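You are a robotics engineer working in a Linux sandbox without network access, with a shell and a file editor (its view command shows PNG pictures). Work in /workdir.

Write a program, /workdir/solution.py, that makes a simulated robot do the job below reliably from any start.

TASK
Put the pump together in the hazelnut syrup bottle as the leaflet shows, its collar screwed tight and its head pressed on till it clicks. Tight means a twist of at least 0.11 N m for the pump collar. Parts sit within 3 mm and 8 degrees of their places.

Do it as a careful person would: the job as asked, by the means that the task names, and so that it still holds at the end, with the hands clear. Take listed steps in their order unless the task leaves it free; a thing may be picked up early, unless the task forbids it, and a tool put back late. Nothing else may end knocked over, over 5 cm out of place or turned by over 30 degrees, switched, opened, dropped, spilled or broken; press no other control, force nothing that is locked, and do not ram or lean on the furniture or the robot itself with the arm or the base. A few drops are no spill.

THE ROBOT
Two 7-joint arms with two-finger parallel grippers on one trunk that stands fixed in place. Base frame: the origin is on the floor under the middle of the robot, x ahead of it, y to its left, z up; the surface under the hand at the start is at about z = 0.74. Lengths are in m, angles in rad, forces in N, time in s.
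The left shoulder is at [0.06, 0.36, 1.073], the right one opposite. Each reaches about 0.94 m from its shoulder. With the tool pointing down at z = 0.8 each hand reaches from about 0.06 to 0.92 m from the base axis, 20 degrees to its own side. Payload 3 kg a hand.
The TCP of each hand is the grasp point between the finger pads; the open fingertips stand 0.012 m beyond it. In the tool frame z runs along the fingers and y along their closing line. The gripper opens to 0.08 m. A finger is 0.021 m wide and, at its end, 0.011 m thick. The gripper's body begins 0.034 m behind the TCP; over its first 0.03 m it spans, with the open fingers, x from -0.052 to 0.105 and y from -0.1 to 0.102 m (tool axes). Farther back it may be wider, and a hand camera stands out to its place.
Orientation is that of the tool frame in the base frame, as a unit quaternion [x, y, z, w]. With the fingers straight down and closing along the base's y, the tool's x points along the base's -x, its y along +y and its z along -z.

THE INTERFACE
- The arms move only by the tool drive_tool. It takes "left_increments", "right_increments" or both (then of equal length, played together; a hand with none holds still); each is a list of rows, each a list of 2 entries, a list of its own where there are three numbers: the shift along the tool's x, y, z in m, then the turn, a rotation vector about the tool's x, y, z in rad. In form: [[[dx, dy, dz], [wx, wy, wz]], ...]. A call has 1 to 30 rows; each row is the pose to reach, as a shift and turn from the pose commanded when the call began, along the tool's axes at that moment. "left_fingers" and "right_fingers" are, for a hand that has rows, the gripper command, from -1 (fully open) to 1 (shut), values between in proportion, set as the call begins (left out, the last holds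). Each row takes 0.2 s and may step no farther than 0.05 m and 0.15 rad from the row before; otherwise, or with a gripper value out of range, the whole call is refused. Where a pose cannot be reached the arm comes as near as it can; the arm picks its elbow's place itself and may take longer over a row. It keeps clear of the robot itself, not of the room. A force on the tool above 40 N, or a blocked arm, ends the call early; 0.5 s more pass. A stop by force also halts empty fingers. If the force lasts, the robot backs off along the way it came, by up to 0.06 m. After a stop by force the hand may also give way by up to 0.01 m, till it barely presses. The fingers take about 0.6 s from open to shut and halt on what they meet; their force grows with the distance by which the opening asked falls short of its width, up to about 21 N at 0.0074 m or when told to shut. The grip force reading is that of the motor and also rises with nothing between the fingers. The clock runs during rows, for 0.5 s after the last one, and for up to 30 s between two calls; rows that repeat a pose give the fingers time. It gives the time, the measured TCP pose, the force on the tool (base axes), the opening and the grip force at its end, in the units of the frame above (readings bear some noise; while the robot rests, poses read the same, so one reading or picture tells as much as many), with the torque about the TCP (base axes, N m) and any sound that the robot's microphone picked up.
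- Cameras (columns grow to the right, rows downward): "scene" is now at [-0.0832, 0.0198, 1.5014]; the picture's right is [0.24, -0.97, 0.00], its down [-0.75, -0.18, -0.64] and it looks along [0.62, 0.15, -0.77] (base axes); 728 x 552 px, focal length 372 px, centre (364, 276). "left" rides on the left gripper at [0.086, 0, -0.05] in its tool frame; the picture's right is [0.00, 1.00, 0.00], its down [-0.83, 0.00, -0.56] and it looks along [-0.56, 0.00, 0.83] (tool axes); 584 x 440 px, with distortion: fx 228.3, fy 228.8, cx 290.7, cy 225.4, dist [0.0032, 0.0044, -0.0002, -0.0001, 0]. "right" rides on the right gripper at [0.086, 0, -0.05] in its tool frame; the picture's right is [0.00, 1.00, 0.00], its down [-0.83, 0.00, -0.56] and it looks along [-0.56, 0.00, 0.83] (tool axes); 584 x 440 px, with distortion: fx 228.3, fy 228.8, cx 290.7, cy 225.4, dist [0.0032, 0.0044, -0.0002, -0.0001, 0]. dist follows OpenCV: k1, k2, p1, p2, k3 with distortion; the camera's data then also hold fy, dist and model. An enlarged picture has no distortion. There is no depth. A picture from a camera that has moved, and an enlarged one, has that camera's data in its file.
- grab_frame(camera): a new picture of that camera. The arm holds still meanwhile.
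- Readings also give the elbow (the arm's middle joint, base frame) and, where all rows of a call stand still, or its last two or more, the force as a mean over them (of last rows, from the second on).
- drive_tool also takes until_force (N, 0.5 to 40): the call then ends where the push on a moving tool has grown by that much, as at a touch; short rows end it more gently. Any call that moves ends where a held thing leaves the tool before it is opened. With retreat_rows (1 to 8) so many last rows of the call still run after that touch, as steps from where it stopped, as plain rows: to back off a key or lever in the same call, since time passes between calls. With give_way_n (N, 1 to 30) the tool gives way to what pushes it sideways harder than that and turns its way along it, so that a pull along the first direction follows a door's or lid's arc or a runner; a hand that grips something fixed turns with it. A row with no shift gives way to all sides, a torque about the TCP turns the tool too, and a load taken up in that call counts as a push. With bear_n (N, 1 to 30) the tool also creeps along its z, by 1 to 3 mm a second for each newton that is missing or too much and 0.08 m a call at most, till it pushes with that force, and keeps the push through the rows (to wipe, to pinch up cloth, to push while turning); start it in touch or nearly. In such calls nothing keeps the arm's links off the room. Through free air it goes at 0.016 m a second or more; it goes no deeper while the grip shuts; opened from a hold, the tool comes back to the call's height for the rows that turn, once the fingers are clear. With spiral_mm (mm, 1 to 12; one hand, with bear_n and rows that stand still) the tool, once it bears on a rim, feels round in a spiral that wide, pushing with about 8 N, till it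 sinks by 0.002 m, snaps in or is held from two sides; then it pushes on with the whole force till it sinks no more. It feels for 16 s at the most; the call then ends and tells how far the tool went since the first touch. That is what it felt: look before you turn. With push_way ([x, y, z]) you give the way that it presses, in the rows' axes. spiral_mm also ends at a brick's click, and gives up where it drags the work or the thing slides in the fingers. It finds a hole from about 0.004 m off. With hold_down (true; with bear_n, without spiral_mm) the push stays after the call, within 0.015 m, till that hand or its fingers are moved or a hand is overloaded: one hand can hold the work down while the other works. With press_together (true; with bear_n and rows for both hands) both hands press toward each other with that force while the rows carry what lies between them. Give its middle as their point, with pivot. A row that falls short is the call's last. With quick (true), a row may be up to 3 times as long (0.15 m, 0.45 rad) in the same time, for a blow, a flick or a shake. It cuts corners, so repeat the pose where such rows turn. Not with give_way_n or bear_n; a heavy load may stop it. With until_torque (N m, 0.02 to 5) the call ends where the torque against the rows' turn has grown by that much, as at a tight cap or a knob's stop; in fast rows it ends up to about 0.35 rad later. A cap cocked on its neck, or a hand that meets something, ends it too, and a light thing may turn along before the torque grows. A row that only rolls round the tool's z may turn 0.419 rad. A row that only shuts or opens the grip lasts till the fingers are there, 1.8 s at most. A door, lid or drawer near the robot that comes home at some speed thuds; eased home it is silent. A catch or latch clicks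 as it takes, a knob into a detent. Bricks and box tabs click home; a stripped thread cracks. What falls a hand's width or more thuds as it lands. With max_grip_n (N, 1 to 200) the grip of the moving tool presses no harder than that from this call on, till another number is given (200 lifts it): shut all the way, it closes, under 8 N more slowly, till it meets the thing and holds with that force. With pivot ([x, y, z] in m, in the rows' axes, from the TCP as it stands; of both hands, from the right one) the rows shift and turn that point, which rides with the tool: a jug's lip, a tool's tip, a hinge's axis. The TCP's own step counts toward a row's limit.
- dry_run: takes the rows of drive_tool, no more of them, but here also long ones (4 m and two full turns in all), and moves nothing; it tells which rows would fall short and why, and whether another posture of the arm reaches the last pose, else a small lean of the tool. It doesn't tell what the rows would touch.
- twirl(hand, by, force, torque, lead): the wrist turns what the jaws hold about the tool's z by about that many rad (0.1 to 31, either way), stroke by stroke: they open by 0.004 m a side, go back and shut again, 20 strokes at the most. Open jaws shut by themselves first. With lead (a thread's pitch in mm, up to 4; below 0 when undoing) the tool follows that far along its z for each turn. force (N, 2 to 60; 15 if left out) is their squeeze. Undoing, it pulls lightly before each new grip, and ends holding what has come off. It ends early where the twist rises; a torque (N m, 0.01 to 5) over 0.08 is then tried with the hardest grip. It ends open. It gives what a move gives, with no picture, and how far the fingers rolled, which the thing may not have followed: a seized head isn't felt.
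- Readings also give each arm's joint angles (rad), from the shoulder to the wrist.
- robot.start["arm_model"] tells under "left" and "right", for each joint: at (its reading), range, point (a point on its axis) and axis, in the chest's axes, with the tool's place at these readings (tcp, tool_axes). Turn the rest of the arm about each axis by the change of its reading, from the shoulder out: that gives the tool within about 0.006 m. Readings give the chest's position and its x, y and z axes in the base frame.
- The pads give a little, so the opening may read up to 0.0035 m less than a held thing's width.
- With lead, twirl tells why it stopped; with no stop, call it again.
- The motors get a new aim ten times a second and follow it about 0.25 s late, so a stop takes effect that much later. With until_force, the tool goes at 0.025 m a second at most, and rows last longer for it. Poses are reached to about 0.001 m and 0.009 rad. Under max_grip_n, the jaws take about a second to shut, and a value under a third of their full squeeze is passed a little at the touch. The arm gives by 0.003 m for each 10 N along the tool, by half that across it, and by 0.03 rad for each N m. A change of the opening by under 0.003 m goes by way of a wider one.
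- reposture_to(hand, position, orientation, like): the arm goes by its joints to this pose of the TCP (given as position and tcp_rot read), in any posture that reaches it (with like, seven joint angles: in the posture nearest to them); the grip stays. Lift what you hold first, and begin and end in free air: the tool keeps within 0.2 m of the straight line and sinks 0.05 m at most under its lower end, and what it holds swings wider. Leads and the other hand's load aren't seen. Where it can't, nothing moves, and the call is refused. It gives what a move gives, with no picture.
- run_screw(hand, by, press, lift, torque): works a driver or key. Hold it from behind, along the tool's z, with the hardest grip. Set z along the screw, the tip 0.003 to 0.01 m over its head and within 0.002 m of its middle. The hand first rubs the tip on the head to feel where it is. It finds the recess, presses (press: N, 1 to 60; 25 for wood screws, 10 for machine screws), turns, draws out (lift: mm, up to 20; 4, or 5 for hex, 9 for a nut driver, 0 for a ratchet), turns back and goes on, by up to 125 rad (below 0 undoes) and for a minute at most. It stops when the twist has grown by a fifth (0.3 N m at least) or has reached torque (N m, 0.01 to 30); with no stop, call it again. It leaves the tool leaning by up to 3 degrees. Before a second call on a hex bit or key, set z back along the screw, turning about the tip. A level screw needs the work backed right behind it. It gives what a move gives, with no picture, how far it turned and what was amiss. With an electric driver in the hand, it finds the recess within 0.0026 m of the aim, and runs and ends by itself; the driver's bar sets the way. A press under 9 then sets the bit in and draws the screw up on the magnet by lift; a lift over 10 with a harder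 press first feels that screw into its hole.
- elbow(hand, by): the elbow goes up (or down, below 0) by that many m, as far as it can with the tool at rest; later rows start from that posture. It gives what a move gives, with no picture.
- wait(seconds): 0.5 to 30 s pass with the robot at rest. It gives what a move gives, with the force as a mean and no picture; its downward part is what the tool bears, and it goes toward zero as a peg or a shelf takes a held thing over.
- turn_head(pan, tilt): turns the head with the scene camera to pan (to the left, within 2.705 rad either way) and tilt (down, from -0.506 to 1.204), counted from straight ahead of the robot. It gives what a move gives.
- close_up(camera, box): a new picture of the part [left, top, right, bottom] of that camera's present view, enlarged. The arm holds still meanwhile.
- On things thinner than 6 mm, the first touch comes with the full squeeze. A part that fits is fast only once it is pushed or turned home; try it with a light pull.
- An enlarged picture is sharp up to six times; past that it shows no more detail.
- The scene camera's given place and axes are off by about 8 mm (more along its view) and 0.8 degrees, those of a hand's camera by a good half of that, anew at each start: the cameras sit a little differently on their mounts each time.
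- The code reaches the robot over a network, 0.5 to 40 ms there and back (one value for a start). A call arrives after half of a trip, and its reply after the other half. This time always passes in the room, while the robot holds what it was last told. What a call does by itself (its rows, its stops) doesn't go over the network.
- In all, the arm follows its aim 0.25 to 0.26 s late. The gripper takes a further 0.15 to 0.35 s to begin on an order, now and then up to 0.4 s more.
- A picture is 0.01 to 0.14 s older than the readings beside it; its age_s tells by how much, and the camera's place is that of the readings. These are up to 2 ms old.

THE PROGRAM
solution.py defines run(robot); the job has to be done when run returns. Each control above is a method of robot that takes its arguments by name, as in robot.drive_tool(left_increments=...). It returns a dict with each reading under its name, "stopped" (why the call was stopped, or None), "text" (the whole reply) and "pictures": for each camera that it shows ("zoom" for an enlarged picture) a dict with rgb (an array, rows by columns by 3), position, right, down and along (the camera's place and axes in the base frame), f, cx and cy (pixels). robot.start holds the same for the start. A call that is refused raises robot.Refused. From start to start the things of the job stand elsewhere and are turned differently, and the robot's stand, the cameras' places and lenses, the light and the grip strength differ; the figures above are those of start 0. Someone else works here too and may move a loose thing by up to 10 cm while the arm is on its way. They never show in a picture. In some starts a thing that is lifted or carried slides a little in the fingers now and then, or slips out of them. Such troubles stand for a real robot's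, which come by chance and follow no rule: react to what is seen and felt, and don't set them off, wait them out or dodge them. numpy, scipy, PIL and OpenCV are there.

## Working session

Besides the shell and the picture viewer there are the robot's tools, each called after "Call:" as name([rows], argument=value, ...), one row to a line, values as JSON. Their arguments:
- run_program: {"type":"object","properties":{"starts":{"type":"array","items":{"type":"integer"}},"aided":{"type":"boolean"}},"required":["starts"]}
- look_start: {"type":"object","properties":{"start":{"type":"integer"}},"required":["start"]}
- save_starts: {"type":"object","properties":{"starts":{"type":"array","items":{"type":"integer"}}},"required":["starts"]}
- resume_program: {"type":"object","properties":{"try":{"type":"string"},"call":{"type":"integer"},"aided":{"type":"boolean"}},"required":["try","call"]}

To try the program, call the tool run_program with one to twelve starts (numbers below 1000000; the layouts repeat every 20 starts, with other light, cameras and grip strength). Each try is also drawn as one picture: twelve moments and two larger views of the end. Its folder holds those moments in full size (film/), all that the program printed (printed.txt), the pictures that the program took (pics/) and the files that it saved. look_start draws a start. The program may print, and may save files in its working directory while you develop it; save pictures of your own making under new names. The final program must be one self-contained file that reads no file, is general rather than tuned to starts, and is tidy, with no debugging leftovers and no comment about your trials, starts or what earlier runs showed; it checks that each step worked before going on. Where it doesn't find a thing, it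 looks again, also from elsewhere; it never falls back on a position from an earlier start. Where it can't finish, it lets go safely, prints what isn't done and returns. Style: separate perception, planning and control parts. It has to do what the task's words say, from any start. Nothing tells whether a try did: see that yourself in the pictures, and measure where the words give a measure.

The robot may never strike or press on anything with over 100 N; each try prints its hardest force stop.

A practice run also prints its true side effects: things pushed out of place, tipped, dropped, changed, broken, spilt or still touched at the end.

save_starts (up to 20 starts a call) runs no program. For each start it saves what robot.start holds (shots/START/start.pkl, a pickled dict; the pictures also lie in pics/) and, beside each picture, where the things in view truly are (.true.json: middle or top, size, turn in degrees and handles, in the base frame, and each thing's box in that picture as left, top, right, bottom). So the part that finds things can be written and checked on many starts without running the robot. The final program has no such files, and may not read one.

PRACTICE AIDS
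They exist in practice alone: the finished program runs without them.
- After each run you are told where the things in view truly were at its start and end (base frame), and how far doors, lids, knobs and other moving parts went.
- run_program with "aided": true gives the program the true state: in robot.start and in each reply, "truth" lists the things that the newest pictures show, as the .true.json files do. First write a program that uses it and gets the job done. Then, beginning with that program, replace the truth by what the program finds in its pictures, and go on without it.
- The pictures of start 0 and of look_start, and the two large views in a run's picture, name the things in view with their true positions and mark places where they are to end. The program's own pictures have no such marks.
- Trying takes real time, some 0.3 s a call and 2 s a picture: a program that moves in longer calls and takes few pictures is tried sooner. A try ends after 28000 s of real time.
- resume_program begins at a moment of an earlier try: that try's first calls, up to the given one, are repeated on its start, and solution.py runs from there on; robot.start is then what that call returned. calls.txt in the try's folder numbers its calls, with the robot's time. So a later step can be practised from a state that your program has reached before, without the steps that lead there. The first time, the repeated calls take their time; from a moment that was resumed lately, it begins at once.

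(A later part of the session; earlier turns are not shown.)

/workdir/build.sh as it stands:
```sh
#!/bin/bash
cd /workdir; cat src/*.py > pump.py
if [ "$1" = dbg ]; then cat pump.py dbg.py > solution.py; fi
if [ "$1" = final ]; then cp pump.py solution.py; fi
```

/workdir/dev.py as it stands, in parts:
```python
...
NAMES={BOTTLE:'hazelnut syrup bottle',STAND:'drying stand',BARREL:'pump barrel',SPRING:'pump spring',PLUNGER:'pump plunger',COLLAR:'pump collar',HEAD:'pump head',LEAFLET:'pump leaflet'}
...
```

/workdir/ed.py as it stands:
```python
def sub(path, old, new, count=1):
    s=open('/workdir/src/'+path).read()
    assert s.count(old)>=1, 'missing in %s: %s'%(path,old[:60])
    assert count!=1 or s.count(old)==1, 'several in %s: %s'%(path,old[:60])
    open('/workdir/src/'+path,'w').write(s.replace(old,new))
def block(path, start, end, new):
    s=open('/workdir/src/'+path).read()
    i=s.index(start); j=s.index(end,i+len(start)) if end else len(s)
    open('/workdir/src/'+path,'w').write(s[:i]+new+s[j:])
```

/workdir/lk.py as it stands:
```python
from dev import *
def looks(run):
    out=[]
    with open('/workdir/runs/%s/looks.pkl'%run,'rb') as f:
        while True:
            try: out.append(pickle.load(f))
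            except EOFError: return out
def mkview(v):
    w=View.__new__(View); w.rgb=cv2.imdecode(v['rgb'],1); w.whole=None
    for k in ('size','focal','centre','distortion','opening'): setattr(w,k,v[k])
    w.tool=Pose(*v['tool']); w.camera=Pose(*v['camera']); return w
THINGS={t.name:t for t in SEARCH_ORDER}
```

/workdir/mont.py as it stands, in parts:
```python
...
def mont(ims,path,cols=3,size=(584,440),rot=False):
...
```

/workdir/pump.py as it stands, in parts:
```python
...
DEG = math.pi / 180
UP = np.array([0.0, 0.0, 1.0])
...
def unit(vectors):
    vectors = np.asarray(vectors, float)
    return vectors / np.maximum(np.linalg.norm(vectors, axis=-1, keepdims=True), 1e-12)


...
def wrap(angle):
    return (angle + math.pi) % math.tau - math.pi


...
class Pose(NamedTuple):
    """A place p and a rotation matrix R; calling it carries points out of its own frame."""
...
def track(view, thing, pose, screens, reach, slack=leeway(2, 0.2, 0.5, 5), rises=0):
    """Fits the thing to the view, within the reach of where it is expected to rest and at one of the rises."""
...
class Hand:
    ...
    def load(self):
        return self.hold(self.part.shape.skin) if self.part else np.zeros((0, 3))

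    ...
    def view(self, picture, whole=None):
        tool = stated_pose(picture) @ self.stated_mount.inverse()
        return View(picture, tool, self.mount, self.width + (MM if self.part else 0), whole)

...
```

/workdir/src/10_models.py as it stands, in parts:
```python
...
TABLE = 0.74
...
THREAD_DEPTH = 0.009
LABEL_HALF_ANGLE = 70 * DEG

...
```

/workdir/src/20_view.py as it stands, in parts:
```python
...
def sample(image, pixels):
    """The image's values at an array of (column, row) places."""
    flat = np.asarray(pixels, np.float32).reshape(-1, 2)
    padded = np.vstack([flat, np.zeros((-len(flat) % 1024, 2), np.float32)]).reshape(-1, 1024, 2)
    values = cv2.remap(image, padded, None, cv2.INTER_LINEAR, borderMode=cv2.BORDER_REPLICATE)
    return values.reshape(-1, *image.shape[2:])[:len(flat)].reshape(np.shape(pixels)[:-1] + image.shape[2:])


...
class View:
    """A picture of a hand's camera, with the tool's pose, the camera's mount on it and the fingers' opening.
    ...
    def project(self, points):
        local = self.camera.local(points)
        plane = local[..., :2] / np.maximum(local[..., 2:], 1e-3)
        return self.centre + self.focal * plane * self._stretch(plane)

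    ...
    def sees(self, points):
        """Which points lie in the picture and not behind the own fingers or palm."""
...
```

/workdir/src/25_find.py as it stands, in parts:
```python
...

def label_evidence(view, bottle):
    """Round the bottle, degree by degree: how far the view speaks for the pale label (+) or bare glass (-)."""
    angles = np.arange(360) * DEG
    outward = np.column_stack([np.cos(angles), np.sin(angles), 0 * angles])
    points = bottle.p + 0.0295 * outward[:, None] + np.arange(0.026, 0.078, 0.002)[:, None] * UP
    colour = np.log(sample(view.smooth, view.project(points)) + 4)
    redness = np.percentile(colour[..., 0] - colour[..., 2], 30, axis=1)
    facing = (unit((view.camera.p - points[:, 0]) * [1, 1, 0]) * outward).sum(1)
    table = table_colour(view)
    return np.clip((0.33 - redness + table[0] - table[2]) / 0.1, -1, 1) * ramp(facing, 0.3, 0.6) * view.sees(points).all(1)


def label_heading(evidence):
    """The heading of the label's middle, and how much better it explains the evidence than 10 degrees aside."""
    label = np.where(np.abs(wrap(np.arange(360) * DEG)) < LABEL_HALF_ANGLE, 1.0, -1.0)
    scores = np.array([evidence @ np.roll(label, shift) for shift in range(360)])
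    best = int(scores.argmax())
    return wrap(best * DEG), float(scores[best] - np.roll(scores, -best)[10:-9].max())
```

```bash
cd /workdir && cat dev.py mont.py t18.py; cat runs/019_start24/printed.txt | cut -c1-200 | tail -120
```

```text
import pickle,glob,json,sys,time
from pump import *
from PIL import Image
from mont import mont
np.set_printoptions(precision=4,suppress=True,linewidth=200)
CAM_P=np.array([0.0863,0,-0.0507]); CAM_R=np.column_stack([[0,1,0],unit([-0.8269,0,-0.5623]),unit([-0.5623,0,0.8269])])
NOM=Pose(CAM_P,CAM_R)
def campose(pic):
    U,_,V=np.linalg.svd(np.column_stack([pic['right'],pic['down'],pic['along']])); return Pose(np.array(pic['position'],float),U@V)
def view_of(pic,mount,opening=0.08,whole=None): return View(pic,campose(pic)@NOM.inverse(),mount,opening,whole)
def truth_pose(t):
    n=t['name']; yaw=t['yaw']*DEG-math.pi/2; c=np.array(t['centre'],float)
    if t['tilt']>20: return None
    if 'head' in n: c=c-0.0195*np.array([math.cos(yaw),math.sin(yaw),0])
    c[2]=t['foot_top_z'][0]; return Pose(c,about_z(yaw))
def overlay(view,items,k=2,crop=None,im=None):
    im=cv2.resize(view.rgb,None,fx=k,fy=k,interpolation=cv2.INTER_CUBIC)
    allp=[]
    for it in items:
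        shape,pose=it[:2]; P=view.project(outline(view,shape,pose,0.7*MM,it[2] if len(it)>2 else ())[0]); allp.append(P)
        for u,v in (P+0.5)*k-0.5:
            if abs(u)<1e4 and abs(v)<1e4: cv2.circle(im,(int(round(u)),int(round(v))),1 if k>2 else 0,(255,255,0),-1)
    if crop and allp and len(np.vstack(allp)):
        P=np.vstack(allp)*k; c=(P.min(0)+P.max(0))/2; h=max(np.ptp(P,axis=0).max()*crop/2,30)
        im=cv2.getRectSubPix(im,(int(2*h),int(2*h)),tuple(map(float,c)))
    return im

M=pickle.load(open('/workdir/data/mounts.pkl','rb'))
NAMES={BOTTLE:'hazelnut syrup bottle',STAND:'drying stand',BARREL:'pump barrel',SPRING:'pump spring',PLUNGER:'pump plunger',COLLAR:'pump collar',HEAD:'pump head',LEAFLET:'pump leaflet'}
def load(s): return pickle.load(open('/workdir/data/s%d.pkl'%s,'rb'))
def true_pose(thing,T):
    t=T[NAMES[thing]]; c=np.array(t['centre'],float); yaw=t['yaw']*DEG; z=t['foot_top_z'][0]
    if thing is LEAFLET: return Pose(c,about_z(yaw))
    if thing is STAND: R=about_z(yaw); return Pose(np.r_[c[:2],z]-R[:,0]*0.078,R)
    if t['tilt']<20: return truth_pose(t)
    if t['tilt']>160:
        R=about_z(yaw+math.pi/2)@turn([math.pi,0,0]); return Pose(np.r_[c[:2],t['foot_top_z'][1]]-(0.0195*R[:,0] if thing is HEAD else 0),R)
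    return Pose(c,np.eye(3)*np.nan)
from PIL import Image
import numpy as np
def mont(ims,path,cols=3,size=(584,440),rot=False):
    rows=(len(ims)+cols-1)//cols
    W=Image.new('RGB',(size[0]*cols,size[1]*rows))
    for i,im in enumerate(ims):
        if isinstance(im,dict): im=im['rgb']
        if isinstance(im,str): im=Image.open(im)
        elif isinstance(im,np.ndarray): im=Image.fromarray(im)
        im=im.convert('RGB').resize(size)
        if rot: im=im.rotate(180)
        W.paste(im,((i%cols)*size[0],(i//cols)*size[1]))
    W.save(path)
from lk import *
import dataclasses, pump
runs=[os for os in ('018_start23','019_start23','019_start24','019_start26','019_start28')]
LL=[l for r in runs for l in looks(r) if l[3][0]==sys.argv[1]]
th=THINGS[sys.argv[1]]; base=th.shape
def variant(sr,dz):
    p=base.profile/MM; r=base.rims/MM; p=p.copy(); r=r.copy()
    for q in (p,r):
        q[:,0]*=sr
        if th is BARREL: q[:,1]+=dz*(q[:,1]>50)
        else: q[:,1]*=1+dz/q[:,1].max()
    return Shape(p,r)
for sr,dz in eval(sys.argv[2]):
    object.__setattr__(th,'shape',variant(sr,dz)); out={}
    for kind,n,v,a,T in LL:
        V=mkview(v); t=T.get(NAMES[th])
        if not t: continue
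        if kind=='track':
            m=track(V,th,Pose(*a[1]),[(THINGS[s].shape,Pose(*p)) for s,p in a[2]],a[3],*a[4],**a[5]); pose=m.pose; tool=V.tool
            key='seat' if len(a[4])==2 else 'mouth' if abs(t['foot_top_z'][0]-0.751)<0.0005 else 'table'
        else:
            m=find_hold(V,th,Pose(*a[1])); tool=Pose(*a[2]); pose=tool@m.pose; key='hold'
        e=about_z(-heading(-tool.R[:,0]))@(pose.on_axis(base.height/2)-t['centre'])*1000
        out.setdefault(key,[]).append([*e,m.support,pose.tilt/DEG])
    print(sr,dz,' | '.join('%s %s sd %s'%(k,np.mean(o,0).round(2),np.std(o,0)[[0,2]].round(1)) for k,o in out.items()),flush=True)
  [120 t=134 real=202] confirm_seat ['spring']
    [125] track barrel su 0.51 vi 0.76 moved [-1.43 -0.61  0.13] err [-0.1  0.6  0.5] tilt 0.4/0 true [0.456, -0.155, 0.824]
   coils 0.52848715
Done: put in the spring
  [125 t=138 real=208] choose_grasp ['plunger']
     -> right p [325.28  26.42 786.82] yaw 0 lean 0 open 26
    [130] track plunger su 0.92 vi 1.00 moved [-0.23 -0.56  0.09] err [ 0.  -0.2  0.1] tilt 0.1/0 true [0.325, 0.026, 0.767]
    [133] track plunger su 0.94 vi 1.00 moved [0.56 0.26 0.3 ] err [0.7 0.1 0.4] tilt 0.4/0 true [0.325, 0.026, 0.767]
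  [144 t=160 real=232] insert ['right']
    [146] hold plunger su 0.95 vi 0.75 moved [0.29 0.06 0.01] pitch 0.1 w 9.0 err [0.2 0.4 0.3] tilt 0.4/0 true [0.455, -0.156, 0.954]
    [147] track bottle su 0.72 vi 0.79 moved [-0.16  0.15 -0.03] err [-0.5 -0.7  0.7] tilt 0.1/0 true [0.455, -0.155, 0.812] yaw 175.0 collar 
    [148] track barrel su 0.63 vi 0.54 moved [ 1.7  -0.87  0.23] err [1.1 0.2 0.6] tilt 1.1/0 true [0.456, -0.155, 0.824]
      [157] stopped: stopped in row 8 (right hand): the force on the tool changed by as much as was asked; the 
   short 0.6940590463720975 [ 0.1 -0.6  0.8]
  [160 t=175 real=257] confirm_seat ['plunger']
    [164] track bottle su 0.67 vi 0.78 moved [ 0.15  0.13 -0.05] err [-0.2 -0.5  0.7] tilt 0.0/0 true [0.455, -0.155, 0.812] yaw 175.0 collar 
    [165] track plunger su 0.89 vi 0.51 moved [ 0.53  0.01 -0.03] err [ 0.1 -0.4 -0. ] tilt 1.7/0 true [0.456, -0.155, 0.906]
Done: put in the plunger
  [165 t=179 real=263] choose_grasp ['collar']
     -> right p [333.87 -96.86 775.08] yaw 0 lean -15 open 45
    [170] track collar su 0.65 vi 1.00 moved [0.8  0.17 0.11] err [ 0.5 -0.6  0.9] tilt 0.8/0 true [0.334, -0.096, 0.756]
    [173] track collar su 0.68 vi 1.00 moved [0.17 0.1  0.36] err [ 0.8 -0.6  1.2] tilt 1.3/0 true [0.334, -0.096, 0.756]
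  [183 t=203 real=290] insert ['right']
    [185] hold collar su 0.88 vi 0.84 moved [ 1.17 -0.36 -1.06] pitch -1.5 w 28.6 err [-0.3  0.1  2.2] tilt 1.8/1 true [0.457, -0.155, 0.979]
    [186] track bottle su 0.76 vi 0.78 moved [-0.21  0.03 -0.04] err [-0.5 -0.4  0.7] tilt 0.0/0 true [0.455, -0.155, 0.812] yaw 175.0 collar 
    [187] track plunger su 0.86 vi 0.43 moved [-2.74  0.18  0.08] err [-1.7 -0.3  0. ] tilt 4.2/0 true [0.456, -0.155, 0.906]
      [197] stopped: stopped in row 3 (right hand): the force on the tool changed by as much as was asked; the 
   short 2.165775976124884 [-0.2 -0.2 -0.8]
  [200 t=221 real=323] confirm_seat ['collar']
    [204] track bottle su 0.62 vi 0.80 moved [-0.7  -0.76 -0.04] err [-0.3 -0.3  0.7] tilt 0.1/0 true [0.454, -0.156, 0.812] yaw 175.0 collar 
    [205] track collar su 0.88 vi 0.89 moved [-0.63 -0.13  2.39] err [-1.  -0.3  2.9] tilt 0.7/0 true [0.454, -0.156, 0.896]
Done: put on the collar
  [205 t=224 real=328] screw_down []
    [209] track bottle su 0.86 vi 0.56 moved [ 0.45  0.56 -0.04] err [-0.6 -0.2  0.7] tilt 0.1/0 true [0.454, -0.156, 0.812] yaw 175.0 collar [[0.454, -0.156, 0.896], 15.0]
   turn 17 0.3 6.199999999999983 [-1.1  0.9  8.4] [ 0.05 -0.07 -0.03] None
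   stroke 0 False 6.39999999999985
    [224] track bottle su 0.75 vi 0.61 moved [ 0.03  0.64 -0.02] err [-0.3  0.2  0.7] tilt 0.1/0 true [0.454, -0.155, 0.812] yaw 174.0 collar [[0.454, -0.155, 0.894], 81.0]
   turn 17 0.3 2.2999999999999687 [-5.2 -0.3 20.3] [-0.21  0.26 -0.04] None
   stroke 1 False 2.7999999999999137
    [239] track bottle su 0.75 vi 0.61 moved [0.04 0.05 0.03] err [-0.3  0.1  0.8] tilt 0.0/0 true [0.454, -0.155, 0.812] yaw 173.0 collar [[0.454, -0.155, 0.892], 148.0]
   turn 12 0.3 0.7999999999999119 [-3.2 -3.  21.5] [-0.21  0.05  0.  ] None
   turn 15 0.1 -0.300000000000078 [-2.8 -3.9 20.3] [-0.28  0.27  0.01] None
   stroke 2 False 0.49999999999994493
    [254] track bottle su 0.71 vi 0.62 moved [ 0.36  0.6  -0.01] err [0.4 0.1 0.7] tilt 0.0/0 true [0.455, -0.154, 0.812] yaw 172.0 collar [[0.454, -0.154, 0.889], -143.0]
   turn 30 0.1 -1.3000000000000789 [-3.7 -1.1 20.7] [-0.11 -0.03  0.03] None
      [262] stopped: stopped in row 5 (right hand): the torque grew by the amount asked; the commanded pose is 
   turn 21 0.1 -1.4000000000000679 [-1.   0.3  1.4] [ 0.03  0.08 -0.02] stopped in row 5 (right hand): the torque grew by the amount asked; the commanded pose is now the measured one
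   twist 0.04 [-4.7 -0.1 24.7]
   twist 0.004999999999999999 [-4.7  0.3 27.8]
   twist 0.005 [-4.1  2.2 26.7]
   twist 0.004999999999999999 [-2.8  3.9 25.9]
   twist 0.03 [-1.5  3.5 27.9]
   twist 0.005000000000000001 [-0.1  3.7 27.9]
   twist 0.11499999999999999 [ 0.2  2.8 27.3]
   stroke 3 True -2.2000000000000908
    [290] track bottle su 0.73 vi 0.65 moved [ 3.27  2.68 -0.01] err [-0.3 -0.3  0.7] tilt 0.1/0 true [0.458, -0.152, 0.812] yaw 152.0 collar [[0.458, -0.152, 0.888], 0.0]
      [299] stopped: stopped in row 2 (right hand): the torque grew by the amount asked; the commanded pose is 
   turn 30 0.1 -1.5000000000000568 [-0.4 -1.3  1.6] [-0.09  0.    0.01] stopped in row 2 (right hand): the torque grew by the amount asked; the commanded pose is now the measured one
   twist 0.025 [-5.8 -1.5 27.5]
   twist 0.015 [-5.9  0.  28. ]
   twist 0.025 [-5.4  3.5 25.7]
   twist 0.045 [-1.9  3.7 26.8]
   twist 0.065 [ 0.8  3.2 23. ]
   twist 0.035 [-1.   1.7 27.2]
   twist 0.035 [ 3.   1.9 22.4]
   stroke 4 True -1.5000000000000568
    [326] track bottle su 0.34 vi 0.67 moved [ 2.88  3.36 -0.06] err [ 1.  -0.4  0.7] tilt 0.1/0 true [0.462, -0.148, 0.812] yaw 136.0 collar [[0.462, -0.148, 0.887], -24.0]
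      [332] stopped: stopped in row 2 (right hand): the torque grew by the amount asked; the commanded pose is 
   turn 30 0.1 -1.6000000000000458 [-1.2 -0.6  0.6] [0.   0.01 0.01] stopped in row 2 (right hand): the torque grew by the amount asked; the commanded pose is now the measured one
   twist 0.045 [-5.5  0.1 27.4]
   twist 0.02 [-4.3  1.2 27.3]
   twist -0.004999999999999999 [-3.3  3.5 27.6]
   twist 0.005 [-1.9  3.9 27.1]
   twist 0.025 [ 0.   4.6 27. ]
   twist 0.019999999999999997 [ 1.5  3.  26.2]
   twist 0.0 [ 3.5  2.2 26.3]
   stroke 5 True -1.7000000000001458
    [359] track bottle su 0.64 vi 0.65 moved [ 3.63  2.3  -0.03] err [ 0.4 -0.3  0.7] tilt 0.0/0 true [0.465, -0.146, 0.812] yaw 114.0 collar [[0.465, -0.146, 0.887], -46.0]
      [368] stopped: stopped in row 4 (right hand): the torque grew by the amount asked; the commanded pose is 
   turn 30 0.1 -1.6000000000000458 [-1.2 -0.1  0.8] [ 0.01  0.01 -0.04] stopped in row 4 (right hand): the torque grew by the amount asked; the commanded pose is now the measured one
   twist 0.07500000000000001 [-4.5 -1.2 27.8]
   twist 0.07500000000000001 [-3.4  2.8 25.2]
   twist 0.01 [-1.3  3.1 25.6]
   twist 0.125 [ 2.7  2.8 28.1]
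   twist 0.17 [ 2.5 -0.7 27.1]
   stroke 6 True -1.6000000000001569
    [393] track bottle su 0.75 vi 0.56 moved [ 3.9   1.94 -0.05] err [-0.5  0.1  0.7] tilt 0.1/0 true [0.468, -0.144, 0.812] yaw 81.0 collar [[0.468, -0.144, 0.887], -79.0]
    [394] track collar su 0.95 vi 0.89 moved [0.69 0.33 2.38] err [-1.3 -0.1  2.9] tilt 0.8/0 true [0.468, -0.144, 0.887]
Done: screw the collar tight
  [394 t=461 real=809] find_label []
    [400] track bottle su 0.86 vi 0.55 moved [-0.05  0.34 -0.05] err [-0.3  0.3  0.7] tilt 0.1/0 true [0.468, -0.144, 0.812] yaw 81.0 collar [[0.468, -0.144, 0.887], -79.0]
   label 90.99999999999999 0.0
    [403] track bottle su 0.80 vi 0.55 moved [-0.54 -0.42 -0.07] err [-0.4 -0.1  0.7] tilt 0.1/0 true [0.468, -0.144, 0.812] yaw 81.0 collar [[0.468, -0.144, 0.887], -79.0]
   label 129.0 3.9095399379730225
    [406] track bottle su 0.81 vi 0.55 moved [ 0.65 -0.29 -0.07] err [-0.4 -0.5  0.7] tilt 0.1/0 true [0.468, -0.144, 0.812] yaw 81.0 collar [[0.468, -0.144, 0.887], -79.0]
   label 167.0 0.9095001220703125
    [409] track bottle su 0.89 vi 0.55 moved [ 0.22  0.26 -0.08] err [-0.8 -0.3  0.7] tilt 0.1/0 true [0.468, -0.144, 0.812] yaw 81.0 collar [[0.468, -0.144, 0.887], -79.0]
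   label -85.0 6.135504364967346
    [412] track bottle su 0.85 vi 0.55 moved [-0.43  0.31 -0.04] err [-0.4 -0.   0.7] tilt 0.1/0 true [0.468, -0.144, 0.812] yaw 81.0 collar [[0.468, -0.144, 0.887], -79.0]
   label -3.000000000000017 1.528923749923706
Done: find the label
  [413 t=485 real=841] choose_grasp ['head']
     -> right p [602.36  42.37 761.77] yaw -3 lean 0 open 46
    [419] track drying stand su 0.84 vi 1.00 moved [-0.02  0.4  -0.83] err [-0.1  0.8  5.6] tilt 0.9/0 true [0.53, 0.03, 0.773]
    [420] track head su 0.72 vi 1.00 moved [ 0.53 -0.59 -0.2 ] err [ 0.2 -0.3 -0.9] tilt 0.9/0 true [0.621, 0.049, 0.753] dyaw -0.3
    [423] track head su 0.73 vi 1.00 moved [1.08 0.19 0.01] err [ 1.1 -0.1 -0.5] tilt 0.2/0 true [0.621, 0.049, 0.753] dyaw -0.1
  [434 t=516 real=873] insert ['right']
    [436] hold head su 0.91 vi 0.68 moved [ 1.19  0.09 -0.53] pitch 2.4 w 28.6 err [ 0.6 -0.5 -0.1] tilt 2.1/2 true [0.488, -0.14, 0.976] dyaw -1.3
    [437] track bottle su 0.91 vi 0.55 moved [-0.3  -0.22 -0.04] err [-0.1 -0.1  0.7] tilt 0.1/0 true [0.468, -0.144, 0.812] yaw 81.0 collar [[0.468, -0.144, 0.887], -79.0]
    [438] track plunger su 1.00 vi 0.44 moved [-1.63  1.89  0.21] err [-1.5 -0.1  0.1] tilt 6.1/0 true [0.468, -0.144, 0.906]
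   press 0.005 0.006545063091746295 [-0.7  0.1  6.2] False
   press 0.0035 0.004844359963645406 [0.5 0.9 8.2] False
      [448] ['heard: snap']
   press 0.002 0.0013439329934235023 [-0.5 -0.2  8.9] True
  [451 t=534 real=904] confirm_seat ['head']
    [455] track bottle su 0.88 vi 0.55 moved [ 0.12 -0.04 -0.06] err [-0.  -0.1  0.7] tilt 0.1/0 true [0.468, -0.144, 0.812] yaw 81.0 collar [[0.468, -0.144, 0.887], -79.0]
    [456] track head su 0.83 vi 1.00 moved [ 0.01 -0.14  0.55] err [ 1.1 -0.4 -0.7] tilt 0.6/1 true [0.488, -0.145, 0.934] dyaw -0.6
Done: press on the head
  [456 t=537 real=909] finish []
The pump is put together.
```

```bash
cd /workdir && python3 -c "
from PIL import Image
print(Image.open('pics/leaf.png').size)"; ls runs/019_start24/pics | tail -30
```

```text
(1752, 886)
448_zoom.json
448_zoom.png
449_right.json
449_right.png
451_zoom.json
451_zoom.png
452_right.json
452_right.png
454_zoom.json
454_zoom.png
455_right.json
455_right.png
458_right.json
458_right.png
461_zoom.json
461_zoom.png
462_zoom.json
462_zoom.png
466_zoom.json
466_zoom.png
479_zoom.json
479_zoom.png
480_zoom.json
480_zoom.png
481_zoom.json
481_zoom.png
499_zoom.json
499_zoom.png
500_zoom.json
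500_zoom.png
```

View /workdir/pics/leaf.png

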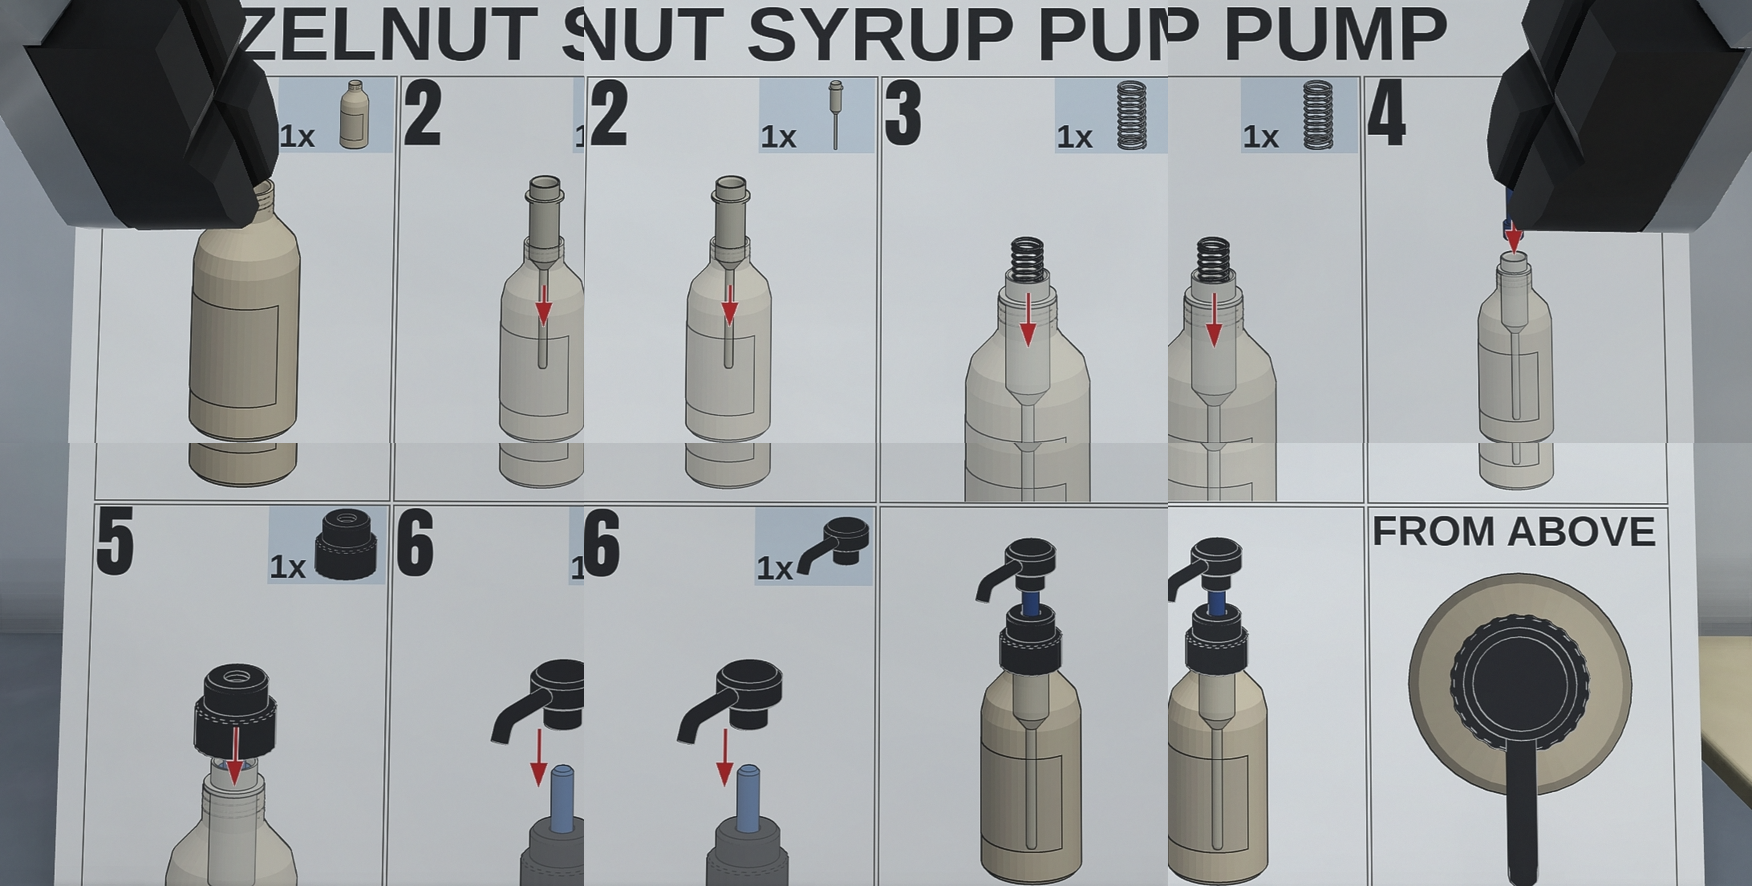

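View /workdir/runs/019_start24/film.png

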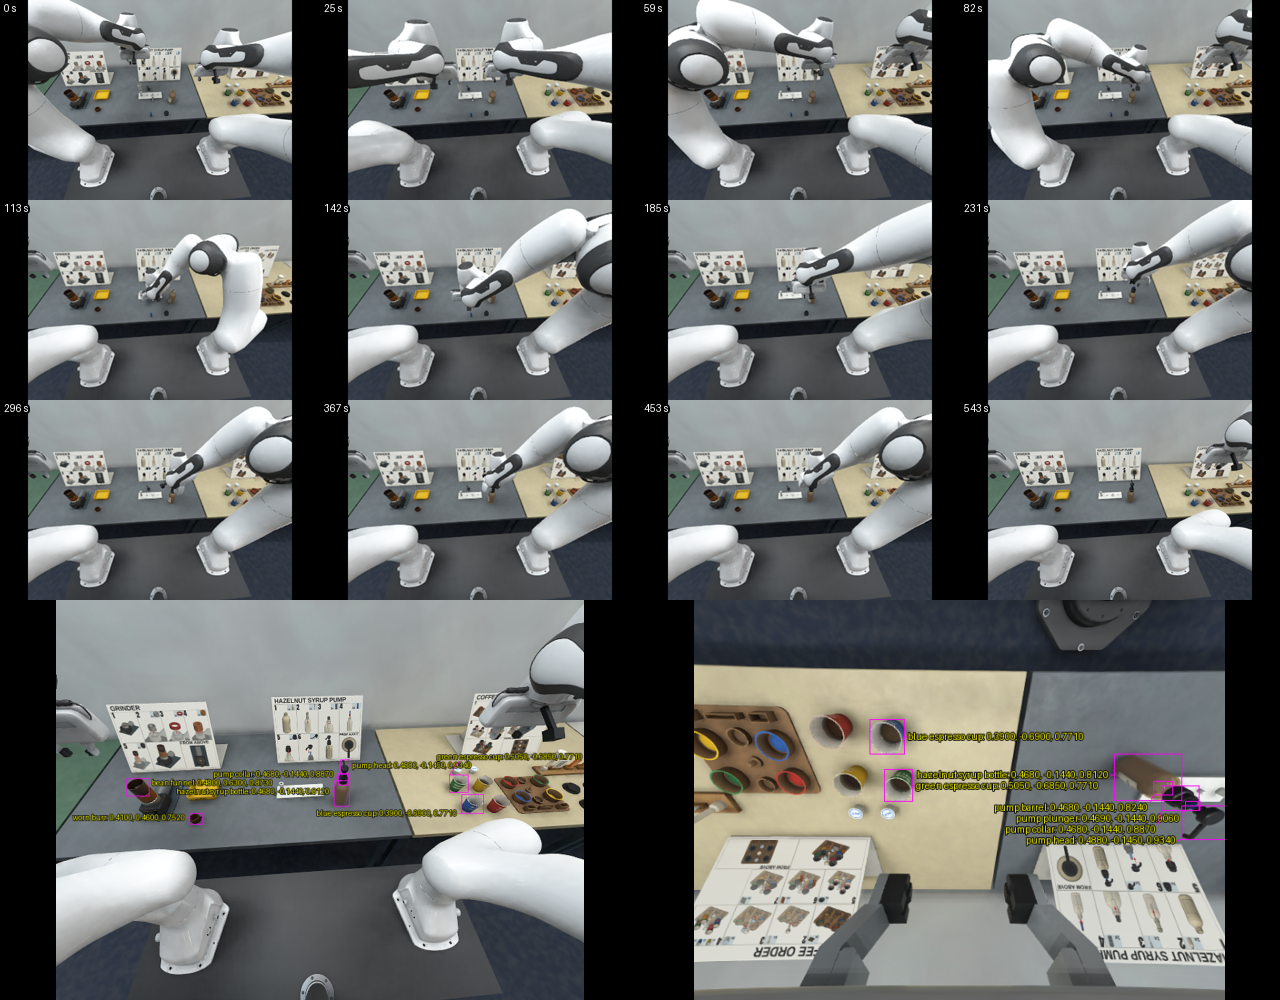

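```bash
cd /workdir && python3 -c "
from mont import *
import glob
fs=[]
for r in ('019_start24','019_start23','019_start26'):
    f=sorted(glob.glob('runs/%s/pics/*.png'%r))
    w=[x for x in f if 'zoom' not in x][-6:-1]
    z=[max(y for y in f if y<x) for x in w]
    fs+=z
print(fs)
mont(fs,'pics/a.png',cols=5,size=(390,294),rot=True)"
```

```text
['runs/019_start24/pics/441_zoom.png', 'runs/019_start24/pics/444_zoom.png', 'runs/019_start24/pics/448_zoom.png', 'runs/019_start24/pics/451_zoom.png', 'runs/019_start24/pics/454_zoom.png', 'runs/019_start23/pics/508_zoom.png', 'runs/019_start23/pics/511_zoom.png', 'runs/019_start23/pics/514_zoom.png', 'runs/019_start23/pics/517_zoom.png', 'runs/019_start23/pics/520_zoom.png', 'runs/019_start26/pics/386_zoom.png', 'runs/019_start26/pics/389_zoom.png', 'runs/019_start26/pics/392_zoom.png', 'runs/019_start26/pics/395_zoom.png', 'runs/019_start26/pics/398_zoom.png']
```

View /workdir/pics/a.png

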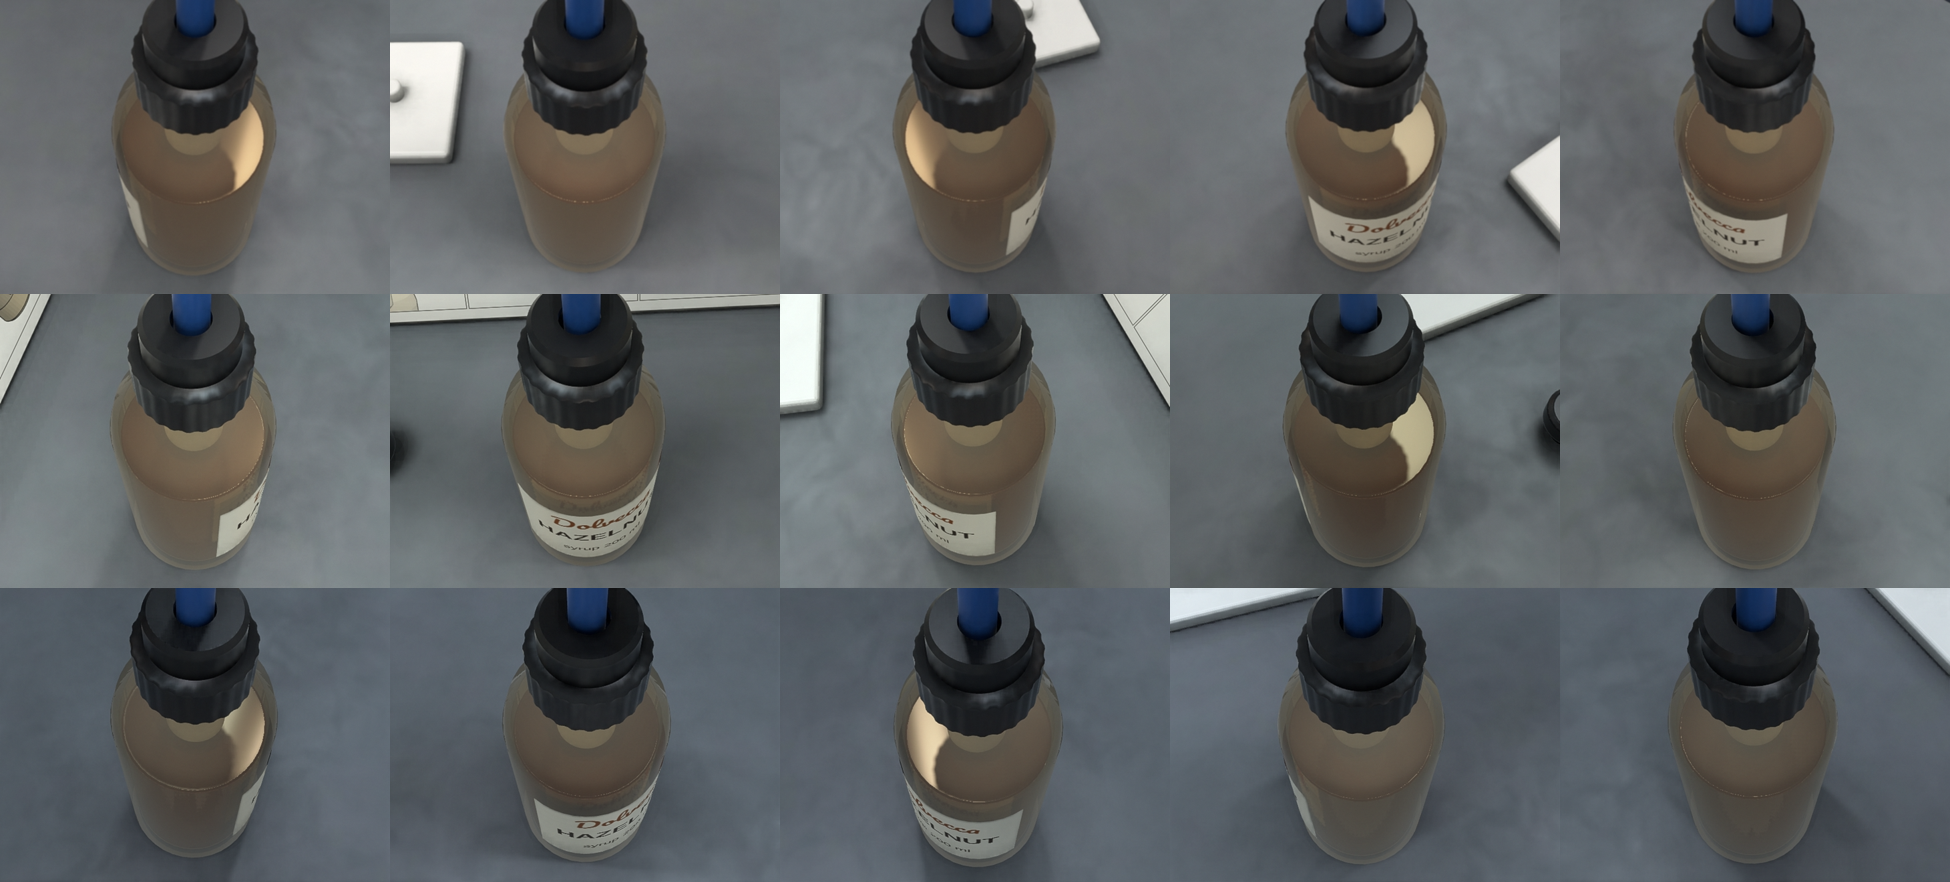

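```bash
cd /workdir && cat > t19.py <<'EOF'
from lk import *
rows=[]
for r in ('018_start23','018_start24','019_start23','019_start24','019_start26','019_start28'):
    try: L=looks(r)
    except Exception as e: print(e); continue
    for kind,n,v,a,T in L:
        if kind!='track' or a[0]!='bottle' or NAMES[BOTTLE] not in T: continue
        V=mkview(v); t=T[NAMES[BOTTLE]]
        m=track(V,BOTTLE,Pose(*a[1]),[(THINGS[s].shape,Pose(*p)) for s,p in a[2]],a[3],*a[4],**a[5])
        rows.append((r,n,V,m.pose.p,t['yaw']*DEG-math.pi/2))
pickle.dump([(r,n,{k:getattr(V,k) for k in('size','focal','centre','distortion','opening','rgb')},tuple(V.tool),tuple(V.camera),p,y) for r,n,V,p,y in rows],open('data/labels.pkl','wb'))
ims=[]
for r,n,V,p,y in rows:
    ang=y+np.arange(-180,180)*DEG; out=np.column_stack([np.cos(ang),np.sin(ang),0*ang])
    pts=np.r_[p[:2],TABLE]+0.0297*out[None]+np.arange(0.1,0,-0.001)[:,None,None]*UP
    im=sample(V.smooth,V.project(pts)); facing=(unit((V.camera.p-pts[0])*[1,1,0])*out).sum(1)
    im[:,facing<0.1]=0; im[:,[110,250]]=(255,0,0); im[::20,::4]=(0,255,0)
    ims.append(im.astype(np.uint8))
print(len(ims))
mont(ims,'pics/a.png',cols=5,size=(360,100))
EOF
python3 t19.py
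```

```text
203
```

View /workdir/pics/a.png

```text
read_image /workdir/pics/a.png failed: ret.returncode=1, ret.stderr=b'convert: the picture is 1800x4100 pixels; each side may be at most 4096\n'
```

```bash
cd /workdir && python3 -c "
from PIL import Image
Image.open('pics/a.png').crop((0,300,1800,1500)).save('pics/b.png')"
```

```text
(no output)
```

View /workdir/pics/b.png

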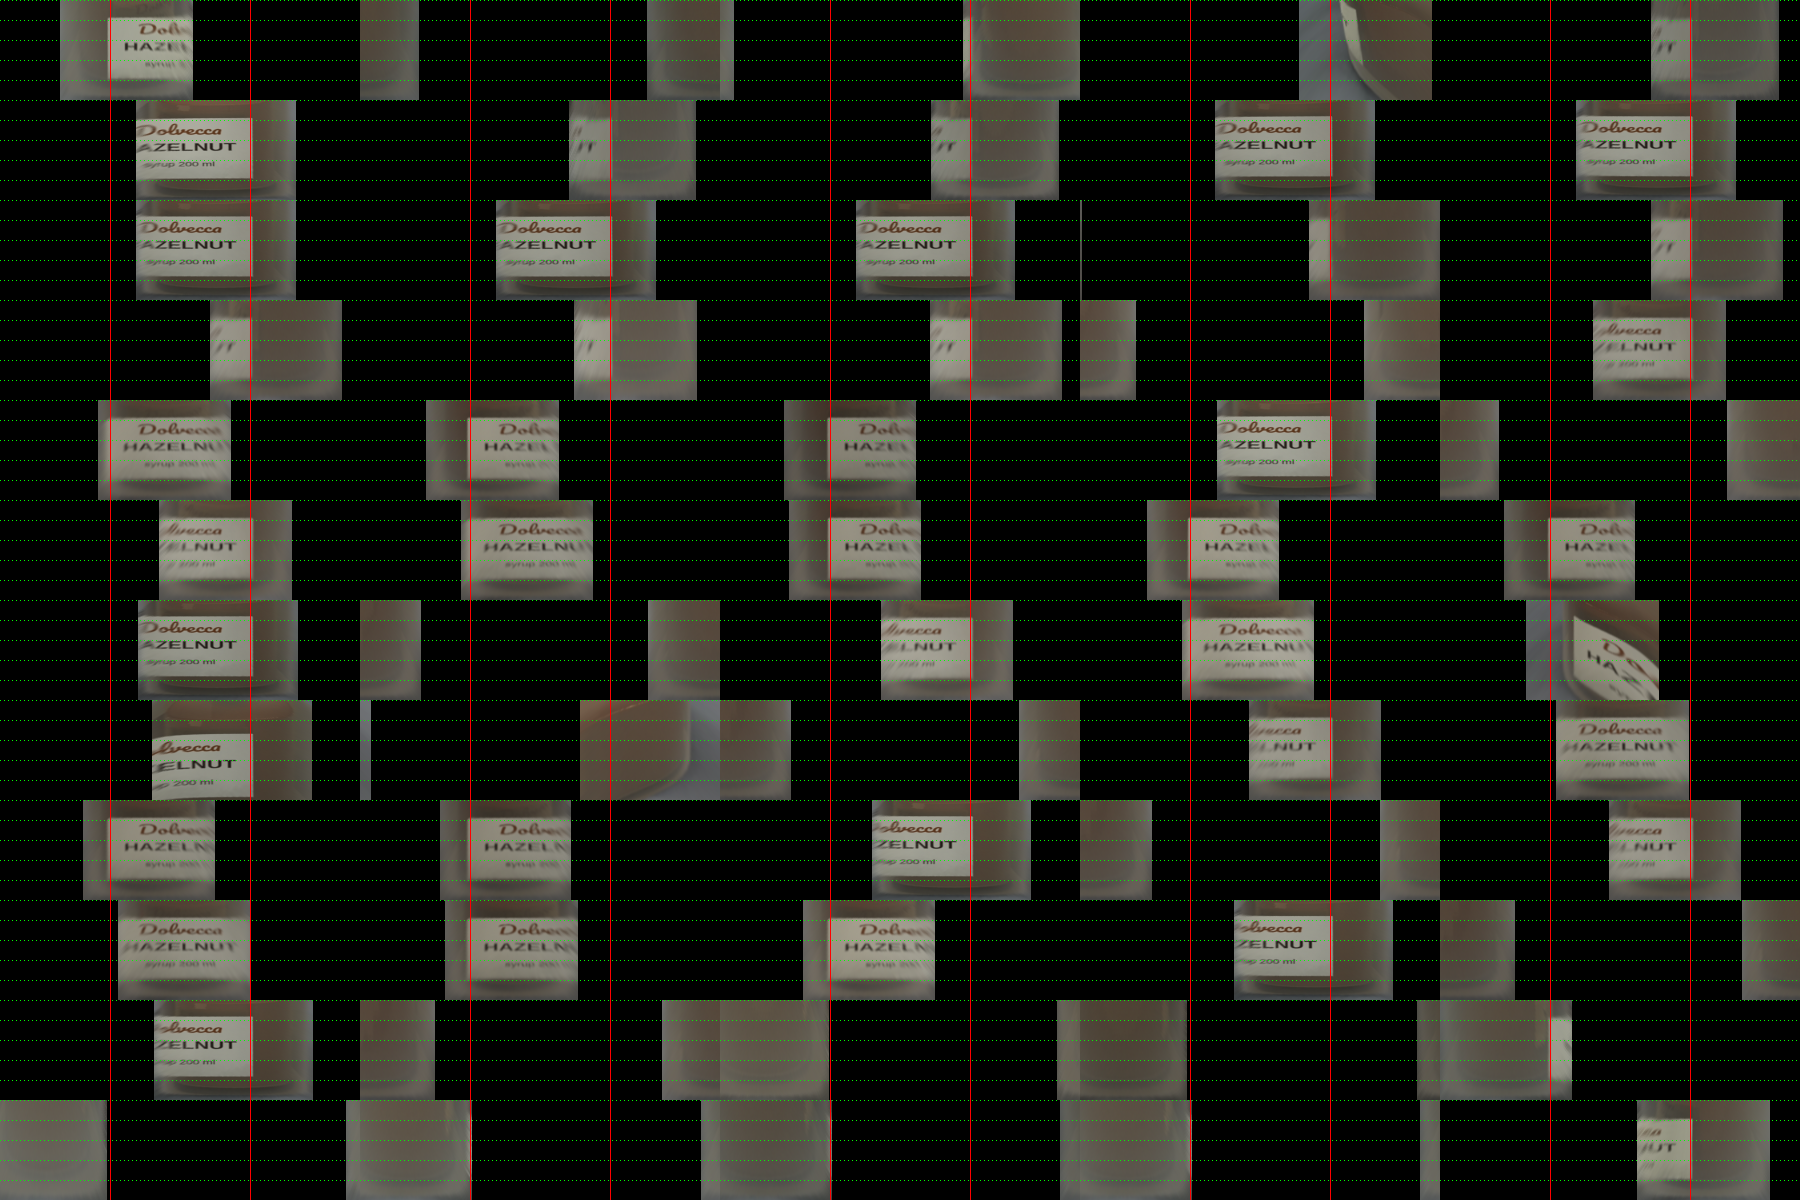

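```bash
cd /workdir && cat > e1.py <<'EOF'
from ed import *
block('25_find.py','def label_evidence(',None,'''def label_heading(view, bottle):
    """The heading of the label's middle, from an upright edge between pale paper and glass; None if none shows."""
    angles = np.arange(360) * DEG
    outward = np.column_stack([np.cos(angles), np.sin(angles), 0 * angles])
    points = bottle.p + LABEL_RADIUS * outward[:, None] + np.linspace(*LABEL_HEIGHTS, 25)[:, None] * UP
    bright = np.log(sample(view.smooth, view.project(points))[..., 1] + 4)
    facing = (unit((view.camera.p - points[:, 0]) * [1, 1, 0]) * outward).sum(1)
    usable = (facing > 0.45) & view.sees(points).all(1)
    steps = sum(np.roll(bright, -k, 0) - np.roll(bright, k, 0) for k in (1, 3, 5)) / 3
    strength, middle = max((contrast.max(), contrast.argmax() * DEG + side * LABEL_HALF_ANGLE) for side in (1, -1)
                           for contrast in [np.percentile(side * steps, 25, axis=1) * usable])
    return (wrap(middle), strength)
''')
sub('10_models.py','LABEL_HALF_ANGLE = 70 * DEG','LABEL_RADIUS, LABEL_HEIGHTS, LABEL_HALF_ANGLE = 0.0297, (0.027, 0.077), 71.5 * DEG')
EOF
python3 e1.py; ./build.sh; cat > t20.py <<'EOF'
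from lk import *
out=[]
for r,n,v,tool,cam,p,y in pickle.load(open('data/labels.pkl','rb')):
    V=View.__new__(View); V.__dict__.update(v); V.tool=Pose(*tool); V.camera=Pose(*cam); V.whole=None
    h,s=label_heading(V,Pose(np.r_[p[:2],TABLE])); out.append((s,wrap(h-y)/DEG,r,n))
print(' | '.join('%.2f %.0f'%o[:2]+(' %s %d'%o[2:] if o[0]>0.08 and abs(o[1])>4 else '') for o in sorted(out)))
EOF
python3 t20.py
```

```text
0.01 54 | 0.01 -23 | 0.01 42 | 0.01 45 | 0.01 -118 | 0.01 113 | 0.01 90 | 0.02 66 | 0.02 -24 | 0.02 22 | 0.02 -45 | 0.02 102 | 0.02 18 | 0.02 66 | 0.02 91 | 0.02 91 | 0.02 81 | 0.02 115 | 0.02 65 | 0.02 115 | 0.02 89 | 0.02 90 | 0.02 -47 | 0.03 80 | 0.03 -21 | 0.03 -19 | 0.03 22 | 0.03 -4 | 0.04 25 | 0.04 -16 | 0.04 -16 | 0.05 -16 | 0.05 -16 | 0.05 103 | 0.05 -16 | 0.05 -16 | 0.05 105 | 0.05 -117 | 0.05 -16 | 0.05 20 | 0.05 67 | 0.05 70 | 0.05 38 | 0.05 -114 | 0.06 72 | 0.06 -116 | 0.06 23 | 0.06 -81 | 0.06 -106 | 0.06 52 | 0.06 26 | 0.06 54 | 0.06 55 | 0.06 27 | 0.06 -50 | 0.06 60 | 0.06 -57 | 0.07 -60 | 0.07 46 | 0.07 -76 | 0.07 -58 | 0.07 -69 | 0.07 -72 | 0.07 15 | 0.07 -71 | 0.07 -79 | 0.07 -54 | 0.07 -59 | 0.07 -88 | 0.07 -74 | 0.07 67 | 0.07 -83 | 0.07 -52 | 0.07 -111 | 0.07 67 | 0.07 59 | 0.07 -90 | 0.07 -108 | 0.08 -64 | 0.08 70 | 0.08 -98 | 0.08 70 | 0.09 70 019_start23 456 | 0.09 2 | 0.10 -110 019_start23 472 | 0.10 87 019_start23 475 | 0.11 43 019_start23 383 | 0.11 0 | 0.12 70 019_start23 419 | 0.13 -146 018_start24 521 | 0.16 -2 | 0.18 -2 | 0.24 3 | 0.25 -1 | 0.27 29 018_start23 319 | 0.31 -0 | 0.33 -0 | 0.33 0 | 0.34 -0 | 0.34 0 | 0.34 -0 | 0.34 -0 | 0.35 0 | 0.35 -1 | 0.35 -1 | 0.36 -2 | 0.36 -2 | 0.36 0 | 0.36 -1 | 0.36 0 | 0.37 -1 | 0.37 -1 | 0.38 -1 | 0.38 1 | 0.38 -1 | 0.39 -1 | 0.40 -0 | 0.40 0 | 0.40 -2 | 0.40 -2 | 0.41 0 | 0.41 -0 |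 0.42 -1 | 0.42 0 | 0.42 -1 | 0.43 -0 | 0.43 -0 | 0.43 26 018_start24 508 | 0.44 0 | 0.44 0 | 0.44 -0 | 0.45 -2 | 0.46 -0 | 0.46 1 | 0.46 -0 | 0.46 0 | 0.47 0 | 0.47 -0 | 0.48 -0 | 0.48 -1 | 0.48 -0 | 0.49 -1 | 0.49 -0 | 0.49 0 | 0.49 -1 | 0.49 0 | 0.49 0 | 0.50 0 | 0.55 -0 | 0.55 0 | 0.56 2 | 0.56 -0 | 0.56 15 018_start23 260 | 0.56 -0 | 0.57 0 | 0.57 -0 | 0.57 -1 | 0.57 -1 | 0.58 2 | 0.58 -1 | 0.58 -1 | 0.58 -0 | 0.58 0 | 0.59 -1 | 0.59 -0 | 0.60 -0 | 0.60 -0 | 0.61 0 | 0.61 0 | 0.61 -1 | 0.61 0 | 0.62 1 | 0.63 -0 | 0.63 -21 018_start23 273 | 0.63 0 | 0.63 -1 | 0.64 0 | 0.64 0 | 0.64 2 | 0.66 0 | 0.66 1 | 0.67 1 | 0.67 1 | 0.67 0 | 0.68 0 | 0.68 0 | 0.68 0 | 0.69 0 | 0.69 0 | 0.69 0 | 0.70 1 | 0.70 0 | 0.70 1 | 0.71 -2 | 0.71 0 | 0.72 0 | 0.72 0 | 0.72 0 | 0.72 0 | 0.73 0 | 0.75 -2 | 0.78 -2 | 0.80 0
```

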